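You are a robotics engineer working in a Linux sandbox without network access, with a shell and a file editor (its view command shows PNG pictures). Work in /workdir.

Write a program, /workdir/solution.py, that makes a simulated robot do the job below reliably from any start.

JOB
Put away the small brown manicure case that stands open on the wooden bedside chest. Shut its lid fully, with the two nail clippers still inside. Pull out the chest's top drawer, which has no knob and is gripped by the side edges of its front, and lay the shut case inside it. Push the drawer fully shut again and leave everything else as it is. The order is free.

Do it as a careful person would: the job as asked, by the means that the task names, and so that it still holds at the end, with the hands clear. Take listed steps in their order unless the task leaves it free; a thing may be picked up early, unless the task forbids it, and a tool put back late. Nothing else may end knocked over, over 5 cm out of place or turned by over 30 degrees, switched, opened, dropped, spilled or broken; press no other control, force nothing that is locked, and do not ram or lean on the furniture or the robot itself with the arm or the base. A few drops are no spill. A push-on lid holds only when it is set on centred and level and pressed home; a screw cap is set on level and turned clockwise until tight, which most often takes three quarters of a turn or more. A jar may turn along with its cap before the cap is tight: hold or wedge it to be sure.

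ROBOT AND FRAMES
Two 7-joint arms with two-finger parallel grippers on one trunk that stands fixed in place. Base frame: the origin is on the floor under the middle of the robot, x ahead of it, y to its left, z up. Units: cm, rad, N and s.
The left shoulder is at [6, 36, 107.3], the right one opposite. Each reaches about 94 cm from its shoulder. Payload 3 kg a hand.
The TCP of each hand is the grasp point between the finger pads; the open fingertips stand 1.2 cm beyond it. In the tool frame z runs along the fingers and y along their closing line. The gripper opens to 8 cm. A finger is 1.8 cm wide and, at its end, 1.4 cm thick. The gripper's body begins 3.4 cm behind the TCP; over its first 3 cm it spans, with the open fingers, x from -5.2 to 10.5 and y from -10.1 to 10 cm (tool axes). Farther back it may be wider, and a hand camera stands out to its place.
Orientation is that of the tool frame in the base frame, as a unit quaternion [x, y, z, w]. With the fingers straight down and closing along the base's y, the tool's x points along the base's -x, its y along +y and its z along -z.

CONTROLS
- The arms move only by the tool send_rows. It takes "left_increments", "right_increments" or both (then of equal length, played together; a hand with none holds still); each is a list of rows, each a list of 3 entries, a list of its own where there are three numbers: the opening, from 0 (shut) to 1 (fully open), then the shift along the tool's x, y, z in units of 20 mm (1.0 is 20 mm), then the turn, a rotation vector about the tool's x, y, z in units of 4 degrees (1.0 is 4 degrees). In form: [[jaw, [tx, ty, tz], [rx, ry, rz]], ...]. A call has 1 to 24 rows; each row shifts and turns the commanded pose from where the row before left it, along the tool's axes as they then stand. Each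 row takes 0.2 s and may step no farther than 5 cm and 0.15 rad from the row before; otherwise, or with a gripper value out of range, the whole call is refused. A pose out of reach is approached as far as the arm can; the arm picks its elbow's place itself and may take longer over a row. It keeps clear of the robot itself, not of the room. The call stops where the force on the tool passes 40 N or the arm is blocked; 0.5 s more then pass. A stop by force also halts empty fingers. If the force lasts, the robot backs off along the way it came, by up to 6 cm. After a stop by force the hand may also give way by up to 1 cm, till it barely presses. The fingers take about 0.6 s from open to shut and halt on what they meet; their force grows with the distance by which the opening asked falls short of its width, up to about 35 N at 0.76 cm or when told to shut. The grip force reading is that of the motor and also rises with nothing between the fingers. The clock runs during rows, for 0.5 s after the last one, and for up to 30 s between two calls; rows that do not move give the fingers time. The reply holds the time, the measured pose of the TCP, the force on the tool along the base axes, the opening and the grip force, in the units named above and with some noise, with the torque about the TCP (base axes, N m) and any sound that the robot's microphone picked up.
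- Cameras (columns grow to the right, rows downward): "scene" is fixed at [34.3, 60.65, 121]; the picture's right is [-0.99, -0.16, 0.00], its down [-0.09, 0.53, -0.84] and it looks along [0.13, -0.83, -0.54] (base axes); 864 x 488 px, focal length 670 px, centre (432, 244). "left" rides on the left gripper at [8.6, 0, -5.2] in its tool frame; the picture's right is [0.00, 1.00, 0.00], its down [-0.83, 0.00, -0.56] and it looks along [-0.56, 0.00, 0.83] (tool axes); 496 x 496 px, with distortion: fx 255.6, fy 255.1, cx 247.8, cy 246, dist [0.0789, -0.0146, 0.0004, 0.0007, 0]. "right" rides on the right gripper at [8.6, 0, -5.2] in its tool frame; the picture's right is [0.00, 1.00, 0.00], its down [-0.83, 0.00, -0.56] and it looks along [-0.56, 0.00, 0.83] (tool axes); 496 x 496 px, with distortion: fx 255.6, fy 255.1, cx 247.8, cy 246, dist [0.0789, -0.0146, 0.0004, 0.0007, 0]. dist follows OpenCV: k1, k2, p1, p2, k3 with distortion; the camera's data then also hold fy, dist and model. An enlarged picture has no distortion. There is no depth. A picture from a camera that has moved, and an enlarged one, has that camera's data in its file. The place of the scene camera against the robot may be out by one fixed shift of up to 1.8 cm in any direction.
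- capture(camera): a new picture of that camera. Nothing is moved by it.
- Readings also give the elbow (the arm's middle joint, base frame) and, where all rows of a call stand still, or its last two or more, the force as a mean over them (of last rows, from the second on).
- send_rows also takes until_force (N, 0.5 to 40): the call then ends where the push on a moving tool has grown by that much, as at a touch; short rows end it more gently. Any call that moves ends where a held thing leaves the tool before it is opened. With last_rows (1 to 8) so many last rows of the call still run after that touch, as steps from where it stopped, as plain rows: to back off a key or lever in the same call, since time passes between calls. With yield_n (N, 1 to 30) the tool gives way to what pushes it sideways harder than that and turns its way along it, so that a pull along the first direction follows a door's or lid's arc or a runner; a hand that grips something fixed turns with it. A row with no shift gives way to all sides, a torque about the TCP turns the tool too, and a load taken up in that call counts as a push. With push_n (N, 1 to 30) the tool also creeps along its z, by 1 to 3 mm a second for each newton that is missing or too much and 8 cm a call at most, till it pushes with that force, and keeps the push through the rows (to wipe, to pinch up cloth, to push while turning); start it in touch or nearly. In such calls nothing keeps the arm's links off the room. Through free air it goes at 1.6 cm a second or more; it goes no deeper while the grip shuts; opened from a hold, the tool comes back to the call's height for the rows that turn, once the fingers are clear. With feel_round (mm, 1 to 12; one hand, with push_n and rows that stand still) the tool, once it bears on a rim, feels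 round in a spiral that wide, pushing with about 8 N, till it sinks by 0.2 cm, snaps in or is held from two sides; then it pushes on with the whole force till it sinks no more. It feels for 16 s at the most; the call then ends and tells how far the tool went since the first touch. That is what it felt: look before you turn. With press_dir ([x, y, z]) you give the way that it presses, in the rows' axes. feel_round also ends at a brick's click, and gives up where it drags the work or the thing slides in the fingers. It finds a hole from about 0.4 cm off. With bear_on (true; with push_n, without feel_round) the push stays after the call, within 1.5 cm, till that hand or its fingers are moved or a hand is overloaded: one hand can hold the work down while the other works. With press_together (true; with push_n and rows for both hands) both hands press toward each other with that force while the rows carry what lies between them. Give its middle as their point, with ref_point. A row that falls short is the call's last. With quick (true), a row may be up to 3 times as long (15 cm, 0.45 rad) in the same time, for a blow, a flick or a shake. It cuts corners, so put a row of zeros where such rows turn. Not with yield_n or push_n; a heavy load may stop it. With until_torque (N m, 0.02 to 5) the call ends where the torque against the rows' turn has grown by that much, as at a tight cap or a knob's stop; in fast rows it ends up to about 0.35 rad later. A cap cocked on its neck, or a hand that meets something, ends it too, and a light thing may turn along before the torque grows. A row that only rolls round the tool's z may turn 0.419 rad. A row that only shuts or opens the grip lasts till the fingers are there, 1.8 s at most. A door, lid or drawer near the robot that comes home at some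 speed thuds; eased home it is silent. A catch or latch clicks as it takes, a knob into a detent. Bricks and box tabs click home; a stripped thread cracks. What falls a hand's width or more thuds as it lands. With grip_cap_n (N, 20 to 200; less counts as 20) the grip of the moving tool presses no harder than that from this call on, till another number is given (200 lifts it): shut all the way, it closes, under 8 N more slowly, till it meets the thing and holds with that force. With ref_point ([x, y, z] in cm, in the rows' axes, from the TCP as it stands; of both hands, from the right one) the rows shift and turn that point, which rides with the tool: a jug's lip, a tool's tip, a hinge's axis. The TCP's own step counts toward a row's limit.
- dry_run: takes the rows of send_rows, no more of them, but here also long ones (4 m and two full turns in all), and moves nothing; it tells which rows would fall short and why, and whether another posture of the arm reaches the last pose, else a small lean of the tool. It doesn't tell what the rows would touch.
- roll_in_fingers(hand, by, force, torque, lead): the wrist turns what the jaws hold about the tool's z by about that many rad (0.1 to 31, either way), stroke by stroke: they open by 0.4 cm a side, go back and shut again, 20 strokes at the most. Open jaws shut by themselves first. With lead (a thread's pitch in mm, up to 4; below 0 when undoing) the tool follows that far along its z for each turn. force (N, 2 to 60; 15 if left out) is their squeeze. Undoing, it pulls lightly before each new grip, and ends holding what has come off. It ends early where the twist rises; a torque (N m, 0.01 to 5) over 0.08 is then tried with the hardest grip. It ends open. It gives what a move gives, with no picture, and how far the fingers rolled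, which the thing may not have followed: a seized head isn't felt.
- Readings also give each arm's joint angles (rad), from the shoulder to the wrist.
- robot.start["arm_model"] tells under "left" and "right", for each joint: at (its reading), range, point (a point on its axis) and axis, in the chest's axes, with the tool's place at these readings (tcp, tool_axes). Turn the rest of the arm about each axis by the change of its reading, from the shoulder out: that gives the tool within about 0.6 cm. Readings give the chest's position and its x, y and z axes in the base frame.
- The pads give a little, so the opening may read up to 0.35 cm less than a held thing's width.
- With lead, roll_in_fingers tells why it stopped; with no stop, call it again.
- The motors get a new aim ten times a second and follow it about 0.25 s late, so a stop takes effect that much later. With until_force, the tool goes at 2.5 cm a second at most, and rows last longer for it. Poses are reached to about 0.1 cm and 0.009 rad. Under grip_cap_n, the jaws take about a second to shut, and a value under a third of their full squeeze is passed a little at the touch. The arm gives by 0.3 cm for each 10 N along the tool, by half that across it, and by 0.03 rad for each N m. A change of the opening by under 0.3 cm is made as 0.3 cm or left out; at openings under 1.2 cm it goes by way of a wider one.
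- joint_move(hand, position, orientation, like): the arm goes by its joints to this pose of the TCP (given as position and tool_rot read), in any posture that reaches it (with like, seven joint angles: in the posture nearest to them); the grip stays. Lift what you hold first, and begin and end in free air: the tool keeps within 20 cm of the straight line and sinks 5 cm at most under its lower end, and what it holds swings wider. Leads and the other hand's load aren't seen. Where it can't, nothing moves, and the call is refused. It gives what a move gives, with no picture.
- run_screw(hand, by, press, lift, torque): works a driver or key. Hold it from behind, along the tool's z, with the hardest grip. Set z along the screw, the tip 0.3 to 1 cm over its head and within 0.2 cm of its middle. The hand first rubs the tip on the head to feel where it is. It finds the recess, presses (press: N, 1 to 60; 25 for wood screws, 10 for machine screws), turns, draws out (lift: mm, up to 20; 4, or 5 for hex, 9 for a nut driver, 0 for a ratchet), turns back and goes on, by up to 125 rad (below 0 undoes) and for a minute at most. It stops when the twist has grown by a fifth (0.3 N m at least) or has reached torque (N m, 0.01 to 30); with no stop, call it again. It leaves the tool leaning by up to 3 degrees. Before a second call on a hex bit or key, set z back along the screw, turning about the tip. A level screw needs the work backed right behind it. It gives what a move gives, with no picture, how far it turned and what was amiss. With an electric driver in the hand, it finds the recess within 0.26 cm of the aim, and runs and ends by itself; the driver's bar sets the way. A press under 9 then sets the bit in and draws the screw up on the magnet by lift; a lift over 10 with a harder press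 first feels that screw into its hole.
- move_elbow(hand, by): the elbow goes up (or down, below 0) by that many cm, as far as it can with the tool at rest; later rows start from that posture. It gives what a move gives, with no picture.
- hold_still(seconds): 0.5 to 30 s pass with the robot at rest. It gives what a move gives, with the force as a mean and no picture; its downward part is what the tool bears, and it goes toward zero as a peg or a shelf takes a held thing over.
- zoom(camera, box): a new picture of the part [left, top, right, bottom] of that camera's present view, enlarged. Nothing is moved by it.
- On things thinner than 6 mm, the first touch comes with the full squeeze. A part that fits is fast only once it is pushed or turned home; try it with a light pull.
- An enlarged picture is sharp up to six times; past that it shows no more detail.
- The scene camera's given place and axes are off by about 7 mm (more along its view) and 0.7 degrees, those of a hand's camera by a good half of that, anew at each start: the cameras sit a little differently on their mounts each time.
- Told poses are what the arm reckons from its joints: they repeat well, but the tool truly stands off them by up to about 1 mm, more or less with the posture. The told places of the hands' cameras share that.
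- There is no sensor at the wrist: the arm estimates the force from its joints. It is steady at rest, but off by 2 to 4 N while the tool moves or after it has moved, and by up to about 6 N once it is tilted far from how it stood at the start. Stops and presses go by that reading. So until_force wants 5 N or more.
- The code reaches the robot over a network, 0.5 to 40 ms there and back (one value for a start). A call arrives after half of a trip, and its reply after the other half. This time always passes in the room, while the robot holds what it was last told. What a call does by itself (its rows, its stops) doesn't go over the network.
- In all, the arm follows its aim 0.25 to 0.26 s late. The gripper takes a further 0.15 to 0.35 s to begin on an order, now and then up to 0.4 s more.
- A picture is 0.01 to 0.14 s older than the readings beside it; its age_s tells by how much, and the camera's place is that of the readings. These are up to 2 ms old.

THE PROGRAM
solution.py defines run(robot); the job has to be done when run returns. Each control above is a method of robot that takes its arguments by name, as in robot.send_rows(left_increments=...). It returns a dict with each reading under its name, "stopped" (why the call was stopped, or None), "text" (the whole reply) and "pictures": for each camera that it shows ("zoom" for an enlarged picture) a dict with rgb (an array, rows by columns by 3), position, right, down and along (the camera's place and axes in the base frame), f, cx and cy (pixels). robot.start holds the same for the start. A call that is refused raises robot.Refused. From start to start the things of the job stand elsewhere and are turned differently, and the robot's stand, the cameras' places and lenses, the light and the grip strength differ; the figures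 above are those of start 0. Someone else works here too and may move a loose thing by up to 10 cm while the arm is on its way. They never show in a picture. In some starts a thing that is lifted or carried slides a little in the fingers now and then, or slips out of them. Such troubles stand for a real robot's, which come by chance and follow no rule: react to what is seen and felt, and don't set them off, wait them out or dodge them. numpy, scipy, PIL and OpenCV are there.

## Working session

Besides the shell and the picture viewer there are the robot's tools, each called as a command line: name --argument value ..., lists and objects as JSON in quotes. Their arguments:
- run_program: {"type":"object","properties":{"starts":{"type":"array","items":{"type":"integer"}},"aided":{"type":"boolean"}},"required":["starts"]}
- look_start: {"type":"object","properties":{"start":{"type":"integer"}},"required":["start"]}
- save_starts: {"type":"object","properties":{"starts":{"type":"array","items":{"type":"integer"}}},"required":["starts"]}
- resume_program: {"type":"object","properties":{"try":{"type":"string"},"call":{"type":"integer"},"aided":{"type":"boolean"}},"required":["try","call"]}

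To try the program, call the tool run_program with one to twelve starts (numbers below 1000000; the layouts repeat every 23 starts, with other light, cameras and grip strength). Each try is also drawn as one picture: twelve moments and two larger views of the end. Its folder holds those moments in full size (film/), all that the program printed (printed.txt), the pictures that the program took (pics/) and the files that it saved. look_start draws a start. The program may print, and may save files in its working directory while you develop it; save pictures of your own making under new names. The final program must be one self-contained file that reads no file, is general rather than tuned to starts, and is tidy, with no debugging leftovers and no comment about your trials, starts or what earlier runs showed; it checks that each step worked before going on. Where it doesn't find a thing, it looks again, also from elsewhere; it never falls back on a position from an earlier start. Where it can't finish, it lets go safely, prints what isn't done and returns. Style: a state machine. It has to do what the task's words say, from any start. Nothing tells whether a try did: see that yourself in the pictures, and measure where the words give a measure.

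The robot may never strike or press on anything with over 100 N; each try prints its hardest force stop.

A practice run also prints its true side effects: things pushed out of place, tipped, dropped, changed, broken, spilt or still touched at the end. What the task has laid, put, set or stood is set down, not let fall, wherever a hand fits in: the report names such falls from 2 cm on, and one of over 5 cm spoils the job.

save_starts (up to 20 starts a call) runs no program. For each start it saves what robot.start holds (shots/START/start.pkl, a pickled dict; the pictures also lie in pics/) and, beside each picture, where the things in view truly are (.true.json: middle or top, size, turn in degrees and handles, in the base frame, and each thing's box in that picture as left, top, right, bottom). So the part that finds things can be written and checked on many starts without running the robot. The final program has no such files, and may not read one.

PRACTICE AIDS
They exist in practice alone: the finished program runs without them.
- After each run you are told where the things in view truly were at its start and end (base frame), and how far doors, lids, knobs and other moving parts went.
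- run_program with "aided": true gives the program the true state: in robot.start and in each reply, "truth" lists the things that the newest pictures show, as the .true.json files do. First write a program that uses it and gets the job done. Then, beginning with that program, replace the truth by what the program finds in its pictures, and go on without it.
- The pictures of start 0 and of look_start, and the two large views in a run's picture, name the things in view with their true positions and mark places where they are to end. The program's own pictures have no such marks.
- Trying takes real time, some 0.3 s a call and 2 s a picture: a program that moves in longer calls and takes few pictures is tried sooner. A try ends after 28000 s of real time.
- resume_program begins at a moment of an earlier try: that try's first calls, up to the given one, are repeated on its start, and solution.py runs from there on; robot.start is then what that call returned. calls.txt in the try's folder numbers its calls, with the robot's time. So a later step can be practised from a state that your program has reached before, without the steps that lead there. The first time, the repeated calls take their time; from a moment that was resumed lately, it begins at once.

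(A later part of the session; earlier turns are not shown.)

run_program --starts '[735,736,737,738,739,740,741,742,743,744,745,746]'

```text
start 735: the program ran to its end; ended at 152 s after 72 calls; force stops 0; side effects: none; picture: runs/033_start735/film.png
truly, at the start (base frame, cm): brown manicure case lid middle [76.0, 20.3, 63.4], turned to 85.1 degrees (shut 0.0, open 180.0); bedside chest top drawer middle [84.2, 27.5, 47.0], slid to 0.0 (shut 0.0, open 33.0); manicure case middle [75.8, 16.8, 59.6], turned -3.0 degrees; brown case clasp button middle [75.7, 13.6, 59.9], slid to -0.0 (shut 0.0, open 0.2); brown set large clipper elastic middle [74.3, 15.5, 59.7], slid to 0.24 (shut 0.0, open 0.6); brown set large nail clipper lever middle [74.7, 15.4, 59.8], turned to -0.0 degrees (shut 0.0, open 174.0); brown set large nail clipper jaw middle [74.6, 15.4, 59.7], turned to -0.0 degrees (shut 0.0, open 2.0); large nail clipper middle [74.1, 15.5, 59.5], turned -3.0 degrees; brown set pusher elastic middle [75.7, 20.0, 65.2], slid to -0.0 (shut 0.0, open 0.6); brown set ear pick elastic middle [75.7, 20.0, 64.2], slid to -0.0 (shut 0.0, open 0.6); brown set spare elastic middle [74.4, 16.9, 59.4], slid to -0.0 (shut 0.0, open 0.6); brown set tweezers elastic middle [75.8, 20.2, 63.0], slid to -0.0 (shut 0.0, open 0.6); brown set small clipper elastic middle [74.4, 18.2, 59.7], slid to 0.24 (shut 0.0, open 0.6); brown set small nail clipper lever middle [74.9, 18.1, 59.8], turned to -0.0 degrees (shut 0.0, open 174.0); brown set small nail clipper jaw middle [74.8, 18.1, 59.7], turned to -0.0 degrees (shut 0.0, open 2.0); small nail clipper middle [74.3, 18.2, 59.5], turned -3.0 degrees
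truly, at the end (base frame, cm): brown manicure case lid middle [77.2, 30.2, 46.1], turned to 1.0 degrees (shut 0.0, open 180.0); bedside chest top drawer middle [84.2, 27.5, 47.0], slid to -0.0 (shut 0.0, open 33.0); manicure case middle [77.2, 30.1, 44.8], turned 45.0 degrees; drawer lock middle [86.4, 0.3, 52.9], turned to -0.0 degrees (shut 0.0, open 90.0); desk lamp middle [58.0, -74.9, 97.8], turned -37.0 degrees; desk lamp cord middle [70.8, -64.9, 78.4]; ear pick middle [95.6, 34.1, 59.2], turned -60.0 degrees
truly, parts that move: brown manicure case lid turns from 0 (shut) to 180 (open) degrees: 85.1 at the start, 0 to 85.1 on the way, 1 at the end; bedside chest top drawer slides from 0 (shut) to 330 (open) mm: 0 at the start, 0 to 247.8 on the way, -0 at the end; brown case clasp button slides from 0 (shut) to 2 (open) mm: -0 at the start, -0 to -0 on the way, -0 at the end; brown set large clipper elastic slides from 0 (shut) to 6 (open) mm: 2.4 at the start, 2.4 to 2.4 on the way, 2.4 at the end; brown set large nail clipper lever turns from 0 (shut) to 174 (open) degrees: -0 at the start, -0 to -0 on the way, -0 at the end; brown set large nail clipper jaw turns from 0 (shut) to 2 (open) degrees: -0 at the start, -0 to -0 on the way, -0 at the end; brown set pusher elastic slides from 0 (shut) to 6 (open) mm: -0 at the start, -0 to -0 on the way, -0 at the end; brown set ear pick elastic slides from 0 (shut) to 6 (open) mm: -0 at the start, -0 to -0 on the way, -0 at the end
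The shut case lies in the shut drawer.

start 736: the program ran to its end; ended at 154 s after 71 calls; force stops 0; side effects: none; picture: runs/033_start736/film.png
truly, at the start (base frame, cm): brown manicure case lid middle [70.2, -23.9, 63.4], turned to 85.1 degrees (shut 0.0, open 180.0); bedside chest top drawer middle [78.9, -25.1, 47.0], slid to 0.0 (shut 0.0, open 33.0); manicure case middle [72.1, -26.9, 59.6], turned 32.0 degrees; drawer lock middle [61.4, -45.9, 52.9], turned to -0.0 degrees (shut 0.0, open 90.0); brown set large clipper elastic middle [71.6, -28.8, 59.7], slid to 0.24 (shut 0.0, open 0.6); large nail clipper middle [71.4, -28.9, 59.5], turned 32.0 degrees; brown set large nail clipper lever middle [71.9, -28.6, 59.8], turned to -0.0 degrees (shut 0.0, open 174.0); brown set large nail clipper jaw middle [71.8, -28.7, 59.7], turned to -0.0 degrees (shut 0.0, open 2.0); brown set small clipper elastic middle [70.1, -26.5, 59.7], slid to 0.24 (shut 0.0, open 0.6); brown set spare elastic middle [70.8, -27.6, 59.4], slid to -0.0 (shut 0.0, open 0.6); small nail clipper middle [70.0, -26.6, 59.5], turned 32.0 degrees; brown set small nail clipper lever middle [70.5, -26.3, 59.8], turned to -0.0 degrees (shut 0.0, open 174.0); brown set small nail clipper jaw middle [70.4, -26.4, 59.7], turned to -0.0 degrees (shut 0.0, open 2.0); brown case clasp button middle [73.7, -29.6, 59.9], slid to -0.0 (shut 0.0, open 0.2)
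truly, at the end (base frame, cm): bedside chest top drawer middle [78.9, -25.1, 47.0], slid to 0.0 (shut 0.0, open 33.0); drawer lock middle [61.4, -45.9, 52.9], turned to -0.0 degrees (shut 0.0, open 90.0); ear pick middle [85.6, -28.5, 59.2], turned -105.0 degrees
truly, parts that move: brown manicure case lid turns from 0 (shut) to 180 (open) degrees: 85.1 at the start, 0 to 85.1 on the way, 1 at the end; bedside chest top drawer slides from 0 (shut) to 330 (open) mm: 0 at the start, 0 to 250.5 on the way, 0 at the end; drawer lock turns from 0 (shut) to 90 (open) degrees: -0 at the start, -0 to -0 on the way, -0 at the end; brown set large clipper elastic slides from 0 (shut) to 6 (open) mm: 2.4 at the start, 2.4 to 2.4 on the way, 2.4 at the end; brown set large nail clipper lever turns from 0 (shut) to 174 (open) degrees: -0 at the start, -0 to -0 on the way, -0 at the end; brown set large nail clipper jaw turns from 0 (shut) to 2 (open) degrees: -0 at the start, -0 to -0 on the way, -0 at the end; brown set small clipper elastic slides from 0 (shut) to 6 (open) mm: 2.4 at the start, 2.4 to 2.4 on the way, 2.4 at the end; brown set spare elastic slides from 0 (shut) to 6 (open) mm: -0 at the start, -0 to -0 on the way, -0 at the end
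The shut case lies in the shut drawer.

start 737: the program ran to its end; ended at 157 s after 76 calls; force stops 0; side effects: none; picture: runs/033_start737/film.png
truly, at the start (base frame, cm): brown manicure case lid middle [65.6, -15.2, 63.4], turned to 85.1 degrees (shut 0.0, open 180.0); bedside chest top drawer middle [78.9, -15.1, 47.0], slid to 0.0 (shut 0.0, open 33.0); manicure case middle [65.0, -18.7, 59.6], turned -10.0 degrees; brown case clasp button middle [64.4, -21.9, 59.9], slid to -0.0 (shut 0.0, open 0.2); drawer lock middle [61.4, -35.9, 52.9], turned to -0.0 degrees (shut 0.0, open 90.0); brown set large clipper elastic middle [63.3, -19.8, 59.7], slid to 0.24 (shut 0.0, open 0.6); brown set large nail clipper lever middle [63.7, -19.9, 59.8], turned to -0.0 degrees (shut 0.0, open 174.0); brown set large nail clipper jaw middle [63.6, -19.9, 59.7], turned to -0.0 degrees (shut 0.0, open 2.0); brown set pusher elastic middle [65.3, -15.5, 65.2], slid to -0.0 (shut 0.0, open 0.6); large nail clipper middle [63.1, -19.8, 59.5], turned -10.0 degrees; brown set ear pick elastic middle [65.3, -15.5, 64.2], slid to -0.0 (shut 0.0, open 0.6); brown set spare elastic middle [63.5, -18.5, 59.4], slid to -0.0 (shut 0.0, open 0.6); brown set tweezers elastic middle [65.3, -15.3, 63.0], slid to -0.0 (shut 0.0, open 0.6); brown set small nail clipper lever middle [64.2, -17.3, 59.8], turned to -0.0 degrees (shut 0.0, open 174.0); brown set small clipper elastic middle [63.8, -17.2, 59.7], slid to 0.24 (shut 0.0, open 0.6); brown set small nail clipper jaw middle [64.1, -17.2, 59.7], turned to -0.0 degrees (shut 0.0, open 2.0)
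truly, at the end (base frame, cm): bedside chest top drawer middle [78.9, -15.1, 47.0], slid to 0.0 (shut 0.0, open 33.0); drawer lock middle [61.4, -35.9, 52.9], turned to -0.0 degrees (shut 0.0, open 90.0); ear pick middle [92.7, -18.5, 59.2], turned -105.0 degrees
truly, parts that move: brown manicure case lid turns from 0 (shut) to 180 (open) degrees: 85.1 at the start, 0 to 85.1 on the way, 1 at the end; bedside chest top drawer slides from 0 (shut) to 330 (open) mm: 0 at the start, 0 to 252.1 on the way, 0 at the end; brown case clasp button slides from 0 (shut) to 2 (open) mm: -0 at the start, -0 to -0 on the way, -0 at the end; drawer lock turns from 0 (shut) to 90 (open) degrees: -0 at the start, -0 to -0 on the way, -0 at the end; brown set large clipper elastic slides from 0 (shut) to 6 (open) mm: 2.4 at the start, 2.4 to 2.4 on the way, 2.4 at the end; brown set large nail clipper lever turns from 0 (shut) to 174 (open) degrees: -0 at the start, -0 to -0 on the way, -0 at the end; brown set large nail clipper jaw turns from 0 (shut) to 2 (open) degrees: -0 at the start, -0 to -0 on the way, -0 at the end; brown set pusher elastic slides from 0 (shut) to 6 (open) mm: -0 at the start, -0 to -0 on the way, -0 at the end
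The shut case lies in the shut drawer.

start 738: the program ran to its end; ended at 156 s after 74 calls; force stops 0; side effects: none; picture: runs/033_start738/film.png
truly, at the start (base frame, cm): brown manicure case lid middle [74.8, -27.9, 63.4], turned to 85.1 degrees (shut 0.0, open 180.0); bedside chest top drawer middle [83.9, -25.1, 47.0], slid to 0.0 (shut 0.0, open 33.0); manicure case middle [71.4, -28.9, 59.6], turned -73.0 degrees; brown case clasp button middle [68.3, -29.8, 59.9], slid to -0.0 (shut 0.0, open 0.2); brown set pusher elastic middle [74.4, -27.8, 65.2], slid to -0.0 (shut 0.0, open 0.6); brown set large nail clipper lever middle [69.7, -28.3, 59.8], turned to -0.0 degrees (shut 0.0, open 174.0); brown set large nail clipper jaw middle [69.7, -28.2, 59.7], turned to -0.0 degrees (shut 0.0, open 2.0); brown set large clipper elastic middle [69.6, -27.9, 59.7], slid to 0.24 (shut 0.0, open 0.6); brown set ear pick elastic middle [74.4, -27.8, 64.2], slid to -0.0 (shut 0.0, open 0.6); large nail clipper middle [69.6, -27.7, 59.5], turned -73.0 degrees; brown set tweezers elastic middle [74.6, -27.7, 63.0], slid to -0.0 (shut 0.0, open 0.6); brown set spare elastic middle [71.0, -27.5, 59.4], slid to -0.0 (shut 0.0, open 0.6); brown set small nail clipper lever middle [72.3, -27.6, 59.8], turned to -0.0 degrees (shut 0.0, open 174.0); brown set small nail clipper jaw middle [72.3, -27.5, 59.7], turned to -0.0 degrees (shut 0.0, open 2.0); brown set small clipper elastic middle [72.2, -27.1, 59.7], slid to 0.24 (shut 0.0, open 0.6); brown set file elastic middle [74.6, -27.7, 61.7], slid to -0.0 (shut 0.0, open 0.6)
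truly, at the end (base frame, cm): bedside chest top drawer middle [83.9, -25.1, 47.0], slid to 0.0 (shut 0.0, open 33.0); drawer lock middle [66.4, -45.9, 52.9], turned to -0.0 degrees (shut 0.0, open 90.0); ear pick middle [94.0, -28.5, 59.2], turned -105.0 degrees
truly, parts that move: brown manicure case lid turns from 0 (shut) to 180 (open) degrees: 85.1 at the start, 0.1 to 85.1 on the way, 1 at the end; bedside chest top drawer slides from 0 (shut) to 330 (open) mm: 0 at the start, 0 to 249.5 on the way, 0 at the end; brown case clasp button slides from 0 (shut) to 2 (open) mm: -0 at the start, -0 to -0 on the way, -0 at the end; brown set pusher elastic slides from 0 (shut) to 6 (open) mm: -0 at the start, -0 to -0 on the way, -0 at the end; brown set large nail clipper lever turns from 0 (shut) to 174 (open) degrees: -0 at the start, -0 to -0 on the way, -0 at the end; brown set large nail clipper jaw turns from 0 (shut) to 2 (open) degrees: -0 at the start, -0 to -0 on the way, -0 at the end; brown set large clipper elastic slides from 0 (shut) to 6 (open) mm: 2.4 at the start, 2.4 to 2.4 on the way, 2.4 at the end; brown set ear pick elastic slides from 0 (shut) to 6 (open) mm: -0 at the start, -0 to -0 on the way, -0 at the end
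The shut case lies in the shut drawer.

start 739: the program ran to its end; ended at 158 s after 74 calls; force stops 0; side effects: none; picture: runs/033_start739/film.png
truly, at the start (base frame, cm): brown manicure case lid middle [74.2, -27.1, 63.4], turned to 85.1 degrees (shut 0.0, open 180.0); bedside chest top drawer middle [83.9, -25.1, 47.0], slid to 0.0 (shut 0.0, open 33.0); manicure case middle [70.6, -27.1, 59.6], turned -90.0 degrees; brown case clasp button middle [67.4, -27.1, 59.9], slid to -0.0 (shut 0.0, open 0.2); brown set pusher elastic middle [73.8, -26.9, 65.2], slid to -0.0 (shut 0.0, open 0.6); brown set ear pick elastic middle [73.9, -26.9, 64.2], slid to -0.0 (shut 0.0, open 0.6); brown set large nail clipper lever middle [69.3, -26.0, 59.8], turned to -0.0 degrees (shut 0.0, open 174.0); brown set large nail clipper jaw middle [69.3, -25.9, 59.7], turned to -0.0 degrees (shut 0.0, open 2.0); brown set large clipper elastic middle [69.3, -25.6, 59.7], slid to 0.24 (shut 0.0, open 0.6); large nail clipper middle [69.3, -25.4, 59.5], turned -90.0 degrees; brown set tweezers elastic middle [74.0, -26.9, 63.0], slid to -0.0 (shut 0.0, open 0.6); brown set spare elastic middle [70.7, -25.6, 59.4], slid to -0.0 (shut 0.0, open 0.6); brown set file elastic middle [74.1, -26.9, 61.7], slid to -0.0 (shut 0.0, open 0.6); brown set small nail clipper lever middle [72.0, -26.1, 59.8], turned to -0.0 degrees (shut 0.0, open 174.0); brown set small nail clipper jaw middle [72.0, -26.0, 59.7], turned to -0.0 degrees (shut 0.0, open 2.0); brown set small clipper elastic middle [72.0, -25.6, 59.7], slid to 0.24 (shut 0.0, open 0.6)
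truly, at the end (base frame, cm): bedside chest top drawer middle [83.9, -25.1, 47.0], slid to -0.0 (shut 0.0, open 33.0); drawer lock middle [66.4, -45.9, 52.9], turned to -0.0 degrees (shut 0.0, open 90.0); ear pick middle [94.8, -28.5, 59.2], turned -105.0 degrees
truly, parts that move: brown manicure case lid turns from 0 (shut) to 180 (open) degrees: 85.1 at the start, 0 to 85.1 on the way, 1 at the end; bedside chest top drawer slides from 0 (shut) to 330 (open) mm: 0 at the start, 0 to 250.6 on the way, -0 at the end; brown case clasp button slides from 0 (shut) to 2 (open) mm: -0 at the start, -0 to -0 on the way, -0 at the end; brown set pusher elastic slides from 0 (shut) to 6 (open) mm: -0 at the start, -0 to -0 on the way, -0 at the end; brown set ear pick elastic slides from 0 (shut) to 6 (open) mm: -0 at the start, -0 to -0 on the way, -0 at the end; brown set large nail clipper lever turns from 0 (shut) to 174 (open) degrees: -0 at the start, -0 to -0 on the way, -0 at the end; brown set large nail clipper jaw turns from 0 (shut) to 2 (open) degrees: -0 at the start, -0 to -0 on the way, -0 at the end; brown set large clipper elastic slides from 0 (shut) to 6 (open) mm: 2.4 at the start, 2.4 to 2.4 on the way, 2.4 at the end
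The shut case lies in the shut drawer.

start 740: the program ran to its end; ended at 176 s after 86 calls; force stops 0; side effects: none; picture: runs/033_start740/film.png
truly, at the start (base frame, cm): brown manicure case lid middle [80.2, -26.0, 63.4], turned to 85.1 degrees (shut 0.0, open 180.0); bedside chest top drawer middle [83.9, -25.1, 47.0], slid to 0.0 (shut 0.0, open 33.0); manicure case middle [78.6, -29.3, 59.6], turned -25.0 degrees; drawer lock middle [66.4, -45.9, 52.9], turned to -0.0 degrees (shut 0.0, open 90.0); brown case clasp button middle [77.3, -32.2, 59.9], slid to -0.0 (shut 0.0, open 0.2); brown set large clipper elastic middle [76.7, -29.9, 59.7], slid to 0.24 (shut 0.0, open 0.6); large nail clipper middle [76.6, -29.8, 59.5], turned -25.0 degrees; brown set large nail clipper lever middle [77.1, -30.1, 59.8], turned to -0.0 degrees (shut 0.0, open 174.0); brown set large nail clipper jaw middle [77.0, -30.0, 59.7], turned to -0.0 degrees (shut 0.0, open 2.0); brown set spare elastic middle [77.3, -28.6, 59.4], slid to -0.0 (shut 0.0, open 0.6); brown set small clipper elastic middle [77.9, -27.5, 59.7], slid to 0.24 (shut 0.0, open 0.6); small nail clipper middle [77.8, -27.4, 59.5], turned -25.0 degrees; brown set small nail clipper lever middle [78.3, -27.6, 59.8], turned to -0.0 degrees (shut 0.0, open 174.0)
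truly, at the end (base frame, cm): bedside chest top drawer middle [83.9, -25.1, 47.0], slid to 0.0 (shut 0.0, open 33.0); drawer lock middle [66.4, -45.9, 52.9], turned to -0.0 degrees (shut 0.0, open 90.0); ear pick middle [90.9, -28.5, 59.2], turned -105.0 degrees
truly, parts that move: brown manicure case lid turns from 0 (shut) to 180 (open) degrees: 85.1 at the start, -0 to 85.1 on the way, 1 at the end; bedside chest top drawer slides from 0 (shut) to 330 (open) mm: 0 at the start, 0 to 250.2 on the way, 0 at the end; drawer lock turns from 0 (shut) to 90 (open) degrees: -0 at the start, -0 to -0 on the way, -0 at the end; brown case clasp button slides from 0 (shut) to 2 (open) mm: -0 at the start, -0 to -0 on the way, -0 at the end; brown set large clipper elastic slides from 0 (shut) to 6 (open) mm: 2.4 at the start, 2.4 to 2.4 on the way, 2.4 at the end; brown set large nail clipper lever turns from 0 (shut) to 174 (open) degrees: -0 at the start, -0 to -0 on the way, -0 at the end; brown set large nail clipper jaw turns from 0 (shut) to 2 (open) degrees: -0 at the start, -0 to -0 on the way, -0 at the end; brown set spare elastic slides from 0 (shut) to 6 (open) mm: -0 at the start, -0 to -0 on the way, -0 at the end
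The shut case lies in the shut drawer.

start 741: the program ran to its end; ended at 149 s after 72 calls; force stops 0; side effects: none; picture: runs/033_start741/film.png
truly, at the start (base frame, cm): brown manicure case lid middle [76.0, 19.0, 63.4], turned to 85.1 degrees (shut 0.0, open 180.0); bedside chest top drawer middle [84.2, 27.5, 47.0], slid to 0.0 (shut 0.0, open 33.0); manicure case middle [77.2, 15.6, 59.6], turned 19.0 degrees; brown case clasp button middle [78.2, 12.6, 59.9], slid to -0.0 (shut 0.0, open 0.2); brown set large clipper elastic middle [76.3, 13.8, 59.7], slid to 0.24 (shut 0.0, open 0.6); large nail clipper middle [76.1, 13.8, 59.5], turned 19.0 degrees; brown set large nail clipper lever middle [76.7, 14.0, 59.8], turned to -0.0 degrees (shut 0.0, open 174.0); brown set large nail clipper jaw middle [76.6, 13.9, 59.7], turned to -0.0 degrees (shut 0.0, open 2.0); brown set spare elastic middle [75.8, 15.1, 59.4], slid to -0.0 (shut 0.0, open 0.6); brown set small clipper elastic middle [75.4, 16.4, 59.7], slid to 0.24 (shut 0.0, open 0.6); small nail clipper middle [75.2, 16.3, 59.5], turned 19.0 degrees; brown set small nail clipper lever middle [75.8, 16.5, 59.8], turned to -0.0 degrees (shut 0.0, open 174.0); brown set small nail clipper jaw middle [75.7, 16.5, 59.7], turned to -0.0 degrees (shut 0.0, open 2.0); brown set file elastic middle [75.9, 18.8, 61.7], slid to -0.0 (shut 0.0, open 0.6); drawer lock middle [86.4, 0.3, 52.9], turned to -0.0 degrees (shut 0.0, open 90.0)
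truly, at the end (base frame, cm): brown manicure case lid middle [77.0, 29.8, 46.1], turned to 1.0 degrees (shut 0.0, open 180.0); bedside chest top drawer middle [84.2, 27.5, 47.0], slid to -0.0 (shut 0.0, open 33.0); manicure case middle [77.0, 29.8, 44.8], turned 45.0 degrees; drawer lock middle [86.4, 0.3, 52.9], turned to -0.0 degrees (shut 0.0, open 90.0); desk lamp middle [58.0, -74.9, 97.8], turned -37.0 degrees; desk lamp cord middle [70.8, -64.9, 78.4]
truly, parts that move: brown manicure case lid turns from 0 (shut) to 180 (open) degrees: 85.1 at the start, -0 to 85.1 on the way, 1 at the end; bedside chest top drawer slides from 0 (shut) to 330 (open) mm: 0 at the start, 0 to 247.3 on the way, -0 at the end; brown case clasp button slides from 0 (shut) to 2 (open) mm: -0 at the start, -0 to -0 on the way, -0 at the end; brown set large clipper elastic slides from 0 (shut) to 6 (open) mm: 2.4 at the start, 2.4 to 2.4 on the way, 2.4 at the end; brown set large nail clipper lever turns from 0 (shut) to 174 (open) degrees: -0 at the start, -0 to -0 on the way, -0 at the end; brown set large nail clipper jaw turns from 0 (shut) to 2 (open) degrees: -0 at the start, -0 to -0 on the way, -0 at the end; brown set spare elastic slides from 0 (shut) to 6 (open) mm: -0 at the start, -0 to -0 on the way, -0 at the end; brown set small clipper elastic slides from 0 (shut) to 6 (open) mm: 2.4 at the start, 2.4 to 2.4 on the way, 2.4 at the end
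The shut case lies in the shut drawer.

start 742: the program ran to its end; ended at 168 s after 83 calls; force stops 0; side effects: none; picture: runs/033_start742/film.png
truly, at the start (base frame, cm): brown manicure case lid middle [68.3, -22.3, 63.4], turned to 85.1 degrees (shut 0.0, open 180.0); bedside chest top drawer middle [78.9, -20.1, 47.0], slid to 0.0 (shut 0.0, open 33.0); manicure case middle [65.2, -24.0, 59.6], turned -61.0 degrees; brown set pusher elastic middle [67.9, -22.3, 65.2], slid to -0.0 (shut 0.0, open 0.6); brown set ear pick elastic middle [68.0, -22.3, 64.2], slid to -0.0 (shut 0.0, open 0.6); brown set tweezers elastic middle [68.1, -22.2, 63.0], slid to -0.0 (shut 0.0, open 0.6); brown set file elastic middle [68.2, -22.2, 61.7], slid to -0.0 (shut 0.0, open 0.6); brown set small clipper elastic middle [65.7, -22.1, 59.7], slid to 0.24 (shut 0.0, open 0.6); small nail clipper middle [65.6, -22.0, 59.5], turned -61.0 degrees; brown set small nail clipper lever middle [65.9, -22.5, 59.8], turned to -0.0 degrees (shut 0.0, open 174.0); brown set small nail clipper jaw middle [65.8, -22.4, 59.7], turned to -0.0 degrees (shut 0.0, open 2.0); brown set spare elastic middle [64.5, -22.8, 59.4], slid to -0.0 (shut 0.0, open 0.6); brown set large clipper elastic middle [63.3, -23.4, 59.7], slid to 0.24 (shut 0.0, open 0.6); large nail clipper middle [63.2, -23.3, 59.5], turned -61.0 degrees; brown set large nail clipper lever middle [63.5, -23.8, 59.8], turned to -0.0 degrees (shut 0.0, open 174.0); brown set large nail clipper jaw middle [63.5, -23.7, 59.7], turned to -0.0 degrees (shut 0.0, open 2.0)
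truly, at the end (base frame, cm): bedside chest top drawer middle [78.9, -20.1, 47.0], slid to 0.0 (shut 0.0, open 33.0); drawer lock middle [61.4, -40.9, 52.9], turned to -0.0 degrees (shut 0.0, open 90.0); ear pick middle [92.4, -23.5, 59.2], turned -105.0 degrees
truly, parts that move: brown manicure case lid turns from 0 (shut) to 180 (open) degrees: 85.1 at the start, 0 to 85.1 on the way, 1 at the end; bedside chest top drawer slides from 0 (shut) to 330 (open) mm: 0 at the start, 0 to 246.1 on the way, 0 at the end; brown set pusher elastic slides from 0 (shut) to 6 (open) mm: -0 at the start, -0 to -0 on the way, -0 at the end; brown set ear pick elastic slides from 0 (shut) to 6 (open) mm: -0 at the start, -0 to -0 on the way, -0 at the end; brown set tweezers elastic slides from 0 (shut) to 6 (open) mm: -0 at the start, -0 to -0 on the way, -0 at the end; brown set file elastic slides from 0 (shut) to 6 (open) mm: -0 at the start, -0 to -0 on the way, -0 at the end; brown set small clipper elastic slides from 0 (shut) to 6 (open) mm: 2.4 at the start, 2.4 to 2.4 on the way, 2.4 at the end; brown set small nail clipper lever turns from 0 (shut) to 174 (open) degrees: -0 at the start, -0 to -0 on the way, -0 at the end
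The shut case lies in the shut drawer.

start 743: the program ran to its end; ended at 151 s after 71 calls; force stops 0; side effects: none; picture: runs/033_start743/film.png
truly, at the start (base frame, cm): brown manicure case lid middle [82.1, -38.1, 63.4], turned to 85.1 degrees (shut 0.0, open 180.0); bedside chest top drawer middle [88.9, -40.1, 47.0], slid to 0.0 (shut 0.0, open 33.0); manicure case middle [80.8, -41.4, 59.6], turned -22.0 degrees; brown set tweezers elastic middle [81.9, -38.2, 63.0], slid to -0.0 (shut 0.0, open 0.6); brown set small clipper elastic middle [80.0, -39.7, 59.7], slid to 0.24 (shut 0.0, open 0.6); brown set small nail clipper lever middle [80.4, -39.9, 59.8], turned to -0.0 degrees (shut 0.0, open 174.0); brown set spare elastic middle [79.5, -40.9, 59.4], slid to -0.0 (shut 0.0, open 0.6); brown set large clipper elastic middle [79.0, -42.2, 59.7], slid to 0.24 (shut 0.0, open 0.6); large nail clipper middle [78.8, -42.1, 59.5], turned -22.0 degrees; brown set large nail clipper jaw middle [79.3, -42.3, 59.7], turned to -0.0 degrees (shut 0.0, open 2.0); brown set large nail clipper lever middle [79.4, -42.4, 59.8], turned to -0.0 degrees (shut 0.0, open 174.0)
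truly, at the end (base frame, cm): brown manicure case lid middle [85.5, -40.3, 46.1], turned to 1.0 degrees (shut 0.0, open 180.0); bedside chest top drawer middle [88.9, -40.1, 47.0], slid to -0.0 (shut 0.0, open 33.0); manicure case middle [85.5, -40.3, 44.8], turned 0.0 degrees; drawer lock middle [71.4, -60.9, 52.9], turned to -0.0 degrees (shut 0.0, open 90.0); ear pick middle [95.7, -43.5, 59.2], turned -105.0 degrees
truly, parts that move: brown manicure case lid turns from 0 (shut) to 180 (open) degrees: 85.1 at the start, 0 to 85.1 on the way, 1 at the end; bedside chest top drawer slides from 0 (shut) to 330 (open) mm: 0 at the start, 0 to 246.7 on the way, -0 at the end; brown set tweezers elastic slides from 0 (shut) to 6 (open) mm: -0 at the start, -0 to -0 on the way, -0 at the end; brown set small clipper elastic slides from 0 (shut) to 6 (open) mm: 2.4 at the start, 2.4 to 2.4 on the way, 2.4 at the end; brown set small nail clipper lever turns from 0 (shut) to 174 (open) degrees: -0 at the start, -0 to -0 on the way, -0 at the end; brown set spare elastic slides from 0 (shut) to 6 (open) mm: -0 at the start, -0 to -0 on the way, -0 at the end; brown set large clipper elastic slides from 0 (shut) to 6 (open) mm: 2.4 at the start, 2.4 to 2.4 on the way, 2.4 at the end; brown set large nail clipper jaw turns from 0 (shut) to 2 (open) degrees: -0 at the start, -0 to -0 on the way, -0 at the end
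The shut case lies in the shut drawer.

start 744: the program ran to its end; ended at 155 s after 72 calls; force stops 0; side effects: none; picture: runs/033_start744/film.png
truly, at the start (base frame, cm): brown manicure case lid middle [71.1, 5.8, 63.4], turned to 85.1 degrees (shut 0.0, open 180.0); bedside chest top drawer middle [77.1, 20.4, 47.0], slid to 0.0 (shut 0.0, open 33.0); manicure case middle [68.4, 8.1, 59.6], turned -131.0 degrees; brown set pusher elastic middle [70.9, 6.1, 65.2], slid to -0.0 (shut 0.0, open 0.6); brown case clasp button middle [66.0, 10.2, 59.9], slid to -0.0 (shut 0.0, open 0.2); brown set ear pick elastic middle [71.0, 6.1, 64.2], slid to -0.0 (shut 0.0, open 0.6); brown set large clipper elastic middle [68.3, 10.1, 59.7], slid to 0.24 (shut 0.0, open 0.6); brown set large nail clipper lever middle [68.1, 9.8, 59.8], turned to -0.0 degrees (shut 0.0, open 174.0); brown set large nail clipper jaw middle [68.1, 9.9, 59.7], turned to -0.0 degrees (shut 0.0, open 2.0); large nail clipper middle [68.5, 10.3, 59.5], turned -131.0 degrees; brown set tweezers elastic middle [71.1, 6.0, 63.0], slid to -0.0 (shut 0.0, open 0.6); brown set file elastic middle [71.1, 6.0, 61.7], slid to -0.0 (shut 0.0, open 0.6); brown set spare elastic middle [69.4, 9.2, 59.4], slid to -0.0 (shut 0.0, open 0.6); brown set small clipper elastic middle [70.4, 8.3, 59.7], slid to 0.24 (shut 0.0, open 0.6); brown set small nail clipper lever middle [70.1, 8.0, 59.8], turned to -0.0 degrees (shut 0.0, open 174.0); brown set small nail clipper jaw middle [70.1, 8.1, 59.7], turned to -0.0 degrees (shut 0.0, open 2.0)
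truly, at the end (base frame, cm): brown manicure case lid middle [72.7, 20.4, 46.1], turned to 1.0 degrees (shut 0.0, open 180.0); bedside chest top drawer middle [77.1, 20.4, 47.0], slid to -0.0 (shut 0.0, open 33.0); manicure case middle [72.7, 20.4, 44.8], turned -134.0 degrees; drawer lock middle [79.4, -6.7, 52.9], turned to -0.0 degrees (shut 0.0, open 90.0); ear pick middle [84.1, 22.6, 59.2], turned -60.0 degrees; brown case clasp button middle [70.4, 22.6, 45.1], slid to -0.0 (shut 0.0, open 0.2)
truly, parts that move: brown manicure case lid turns from 0 (shut) to 180 (open) degrees: 85.1 at the start, 0.1 to 85.1 on the way, 1 at the end; bedside chest top drawer slides from 0 (shut) to 330 (open) mm: 0 at the start, 0 to 248.5 on the way, -0 at the end; brown set pusher elastic slides from 0 (shut) to 6 (open) mm: -0 at the start, -0 to -0 on the way, -0 at the end; brown case clasp button slides from 0 (shut) to 2 (open) mm: -0 at the start, -0 to -0 on the way, -0 at the end; brown set ear pick elastic slides from 0 (shut) to 6 (open) mm: -0 at the start, -0 to -0 on the way, -0 at the end; brown set large clipper elastic slides from 0 (shut) to 6 (open) mm: 2.4 at the start, 2.4 to 2.4 on the way, 2.4 at the end; brown set large nail clipper lever turns from 0 (shut) to 174 (open) degrees: -0 at the start, -0 to -0 on the way, -0 at the end; brown set large nail clipper jaw turns from 0 (shut) to 2 (open) degrees: -0 at the start, -0 to -0 on the way, -0 at the end
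The shut case lies in the shut drawer.

start 745: the program ran to its end; ended at 177 s after 89 calls; force stops 0; side effects: none; picture: runs/033_start745/film.png
truly, at the start (base frame, cm): brown manicure case lid middle [81.6, -26.0, 63.4], turned to 85.1 degrees (shut 0.0, open 180.0); bedside chest top drawer middle [83.9, -25.1, 47.0], slid to 0.0 (shut 0.0, open 33.0); manicure case middle [78.6, -27.9, 59.6], turned -58.0 degrees; drawer lock middle [66.3, -45.9, 52.9], turned to -0.0 degrees (shut 0.0, open 90.0); brown case clasp button middle [75.9, -29.6, 59.9], slid to -0.0 (shut 0.0, open 0.2)
truly, at the end (base frame, cm): bedside chest top drawer middle [83.9, -25.1, 47.0], slid to -0.0 (shut 0.0, open 33.0); drawer lock middle [66.3, -45.9, 52.9], turned to -0.0 degrees (shut 0.0, open 90.0); ear pick middle [95.6, -28.5, 59.2], turned -106.0 degrees
truly, parts that move: brown manicure case lid turns from 0 (shut) to 180 (open) degrees: 85.1 at the start, -0 to 85.1 on the way, 1 at the end; bedside chest top drawer slides from 0 (shut) to 330 (open) mm: 0 at the start, 0 to 249.6 on the way, -0 at the end; drawer lock turns from 0 (shut) to 90 (open) degrees: -0 at the start, -0 to -0 on the way, -0 at the end; brown case clasp button slides from 0 (shut) to 2 (open) mm: -0 at the start, -0 to -0 on the way, -0 at the end; brown set pusher elastic slides from 0 (shut) to 6 (open) mm: -0 at the start, -0 to -0 on the way, -0 at the end; brown set ear pick elastic slides from 0 (shut) to 6 (open) mm: -0 at the start, -0 to -0 on the way, -0 at the end; brown set tweezers elastic slides from 0 (shut) to 6 (open) mm: -0 at the start, -0 to -0 on the way, -0 at the end; brown set file elastic slides from 0 (shut) to 6 (open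) mm: -0 at the start, -0 to -0 on the way, -0 at the end
lay_case: the right arm stopped: stopped in row 5 (right hand): the held thing left the tool; the commanded pose is now the measured one
The shut case lies in the shut drawer.

start 746: the program ran to its end; ended at 150 s after 70 calls; force stops 0; side effects: none; picture: runs/033_start746/film.png
truly, at the start (base frame, cm): brown manicure case lid middle [68.0, -24.5, 63.4], turned to 85.1 degrees (shut 0.0, open 180.0); bedside chest top drawer middle [78.9, -20.1, 47.0], slid to 0.0 (shut 0.0, open 33.0); manicure case middle [67.4, -21.0, 59.6], turned -171.0 degrees; brown set tweezers elastic middle [68.1, -24.3, 63.0], slid to -0.0 (shut 0.0, open 0.6); brown set file elastic middle [68.1, -24.4, 61.7], slid to -0.0 (shut 0.0, open 0.6); drawer lock middle [61.4, -40.9, 52.9], turned to -0.0 degrees (shut 0.0, open 90.0); brown set small nail clipper lever middle [68.6, -22.1, 59.8], turned to -0.0 degrees (shut 0.0, open 174.0); brown set small nail clipper jaw middle [68.7, -22.1, 59.7], turned to -0.0 degrees (shut 0.0, open 2.0); brown set small clipper elastic middle [69.0, -22.0, 59.7], slid to 0.24 (shut 0.0, open 0.6); small nail clipper middle [69.2, -22.0, 59.5], turned -171.0 degrees; brown set spare elastic middle [68.8, -20.8, 59.4], slid to -0.0 (shut 0.0, open 0.6); brown set large nail clipper lever middle [68.2, -19.4, 59.8], turned to -0.0 degrees (shut 0.0, open 174.0); brown set large nail clipper jaw middle [68.3, -19.4, 59.7], turned to -0.0 degrees (shut 0.0, open 2.0); brown set large clipper elastic middle [68.6, -19.4, 59.7], slid to 0.24 (shut 0.0, open 0.6); large nail clipper middle [68.8, -19.3, 59.5], turned -171.0 degrees; brown case clasp button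 middle [66.8, -17.8, 59.9], slid to -0.0 (shut 0.0, open 0.2)
truly, at the end (base frame, cm): bedside chest top drawer middle [78.9, -20.1, 47.0], slid to 0.0 (shut 0.0, open 33.0); ear pick middle [87.8, -23.5, 59.2], turned -105.0 degrees
truly, parts that move: brown manicure case lid turns from 0 (shut) to 180 (open) degrees: 85.1 at the start, 0 to 85.1 on the way, 1 at the end; bedside chest top drawer slides from 0 (shut) to 330 (open) mm: 0 at the start, 0 to 250.6 on the way, 0 at the end; brown set tweezers elastic slides from 0 (shut) to 6 (open) mm: -0 at the start, -0 to -0 on the way, -0 at the end; brown set file elastic slides from 0 (shut) to 6 (open) mm: -0 at the start, -0 to -0 on the way, -0 at the end; drawer lock turns from 0 (shut) to 90 (open) degrees: -0 at the start, -0 to -0 on the way, -0 at the end; brown set small nail clipper lever turns from 0 (shut) to 174 (open) degrees: -0 at the start, -0 to -0 on the way, -0 at the end; brown set small nail clipper jaw turns from 0 (shut) to 2 (open) degrees: -0 at the start, -0 to -0 on the way, -0 at the end; brown set small clipper elastic slides from 0 (shut) to 6 (open) mm: 2.4 at the start, 2.4 to 2.4 on the way, 2.4 at the end
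The shut case lies in the shut drawer.
```

```bash
cd /workdir && md5sum solution.py dev/main.py && wc -l solution.py && ls runs | tail -15 && cat runs/033_start745/printed.txt && ls runs/033_start745
```

```text
701fcaa71b184ab431c2ae08c4e45b3a  solution.py
701fcaa71b184ab431c2ae08c4e45b3a  dev/main.py
1109 solution.py
032_start732
032_start733
032_start734
033_start735
033_start736
033_start737
033_start738
033_start739
033_start740
033_start741
033_start742
033_start743
033_start744
033_start745
033_start746
lay_case: the right arm stopped: stopped in row 5 (right hand): the held thing left the tool; the commanded pose is now the measured one
The shut case lies in the shut drawer.
calls.txt
film
film.png
pics
printed.txt
solution.py
```

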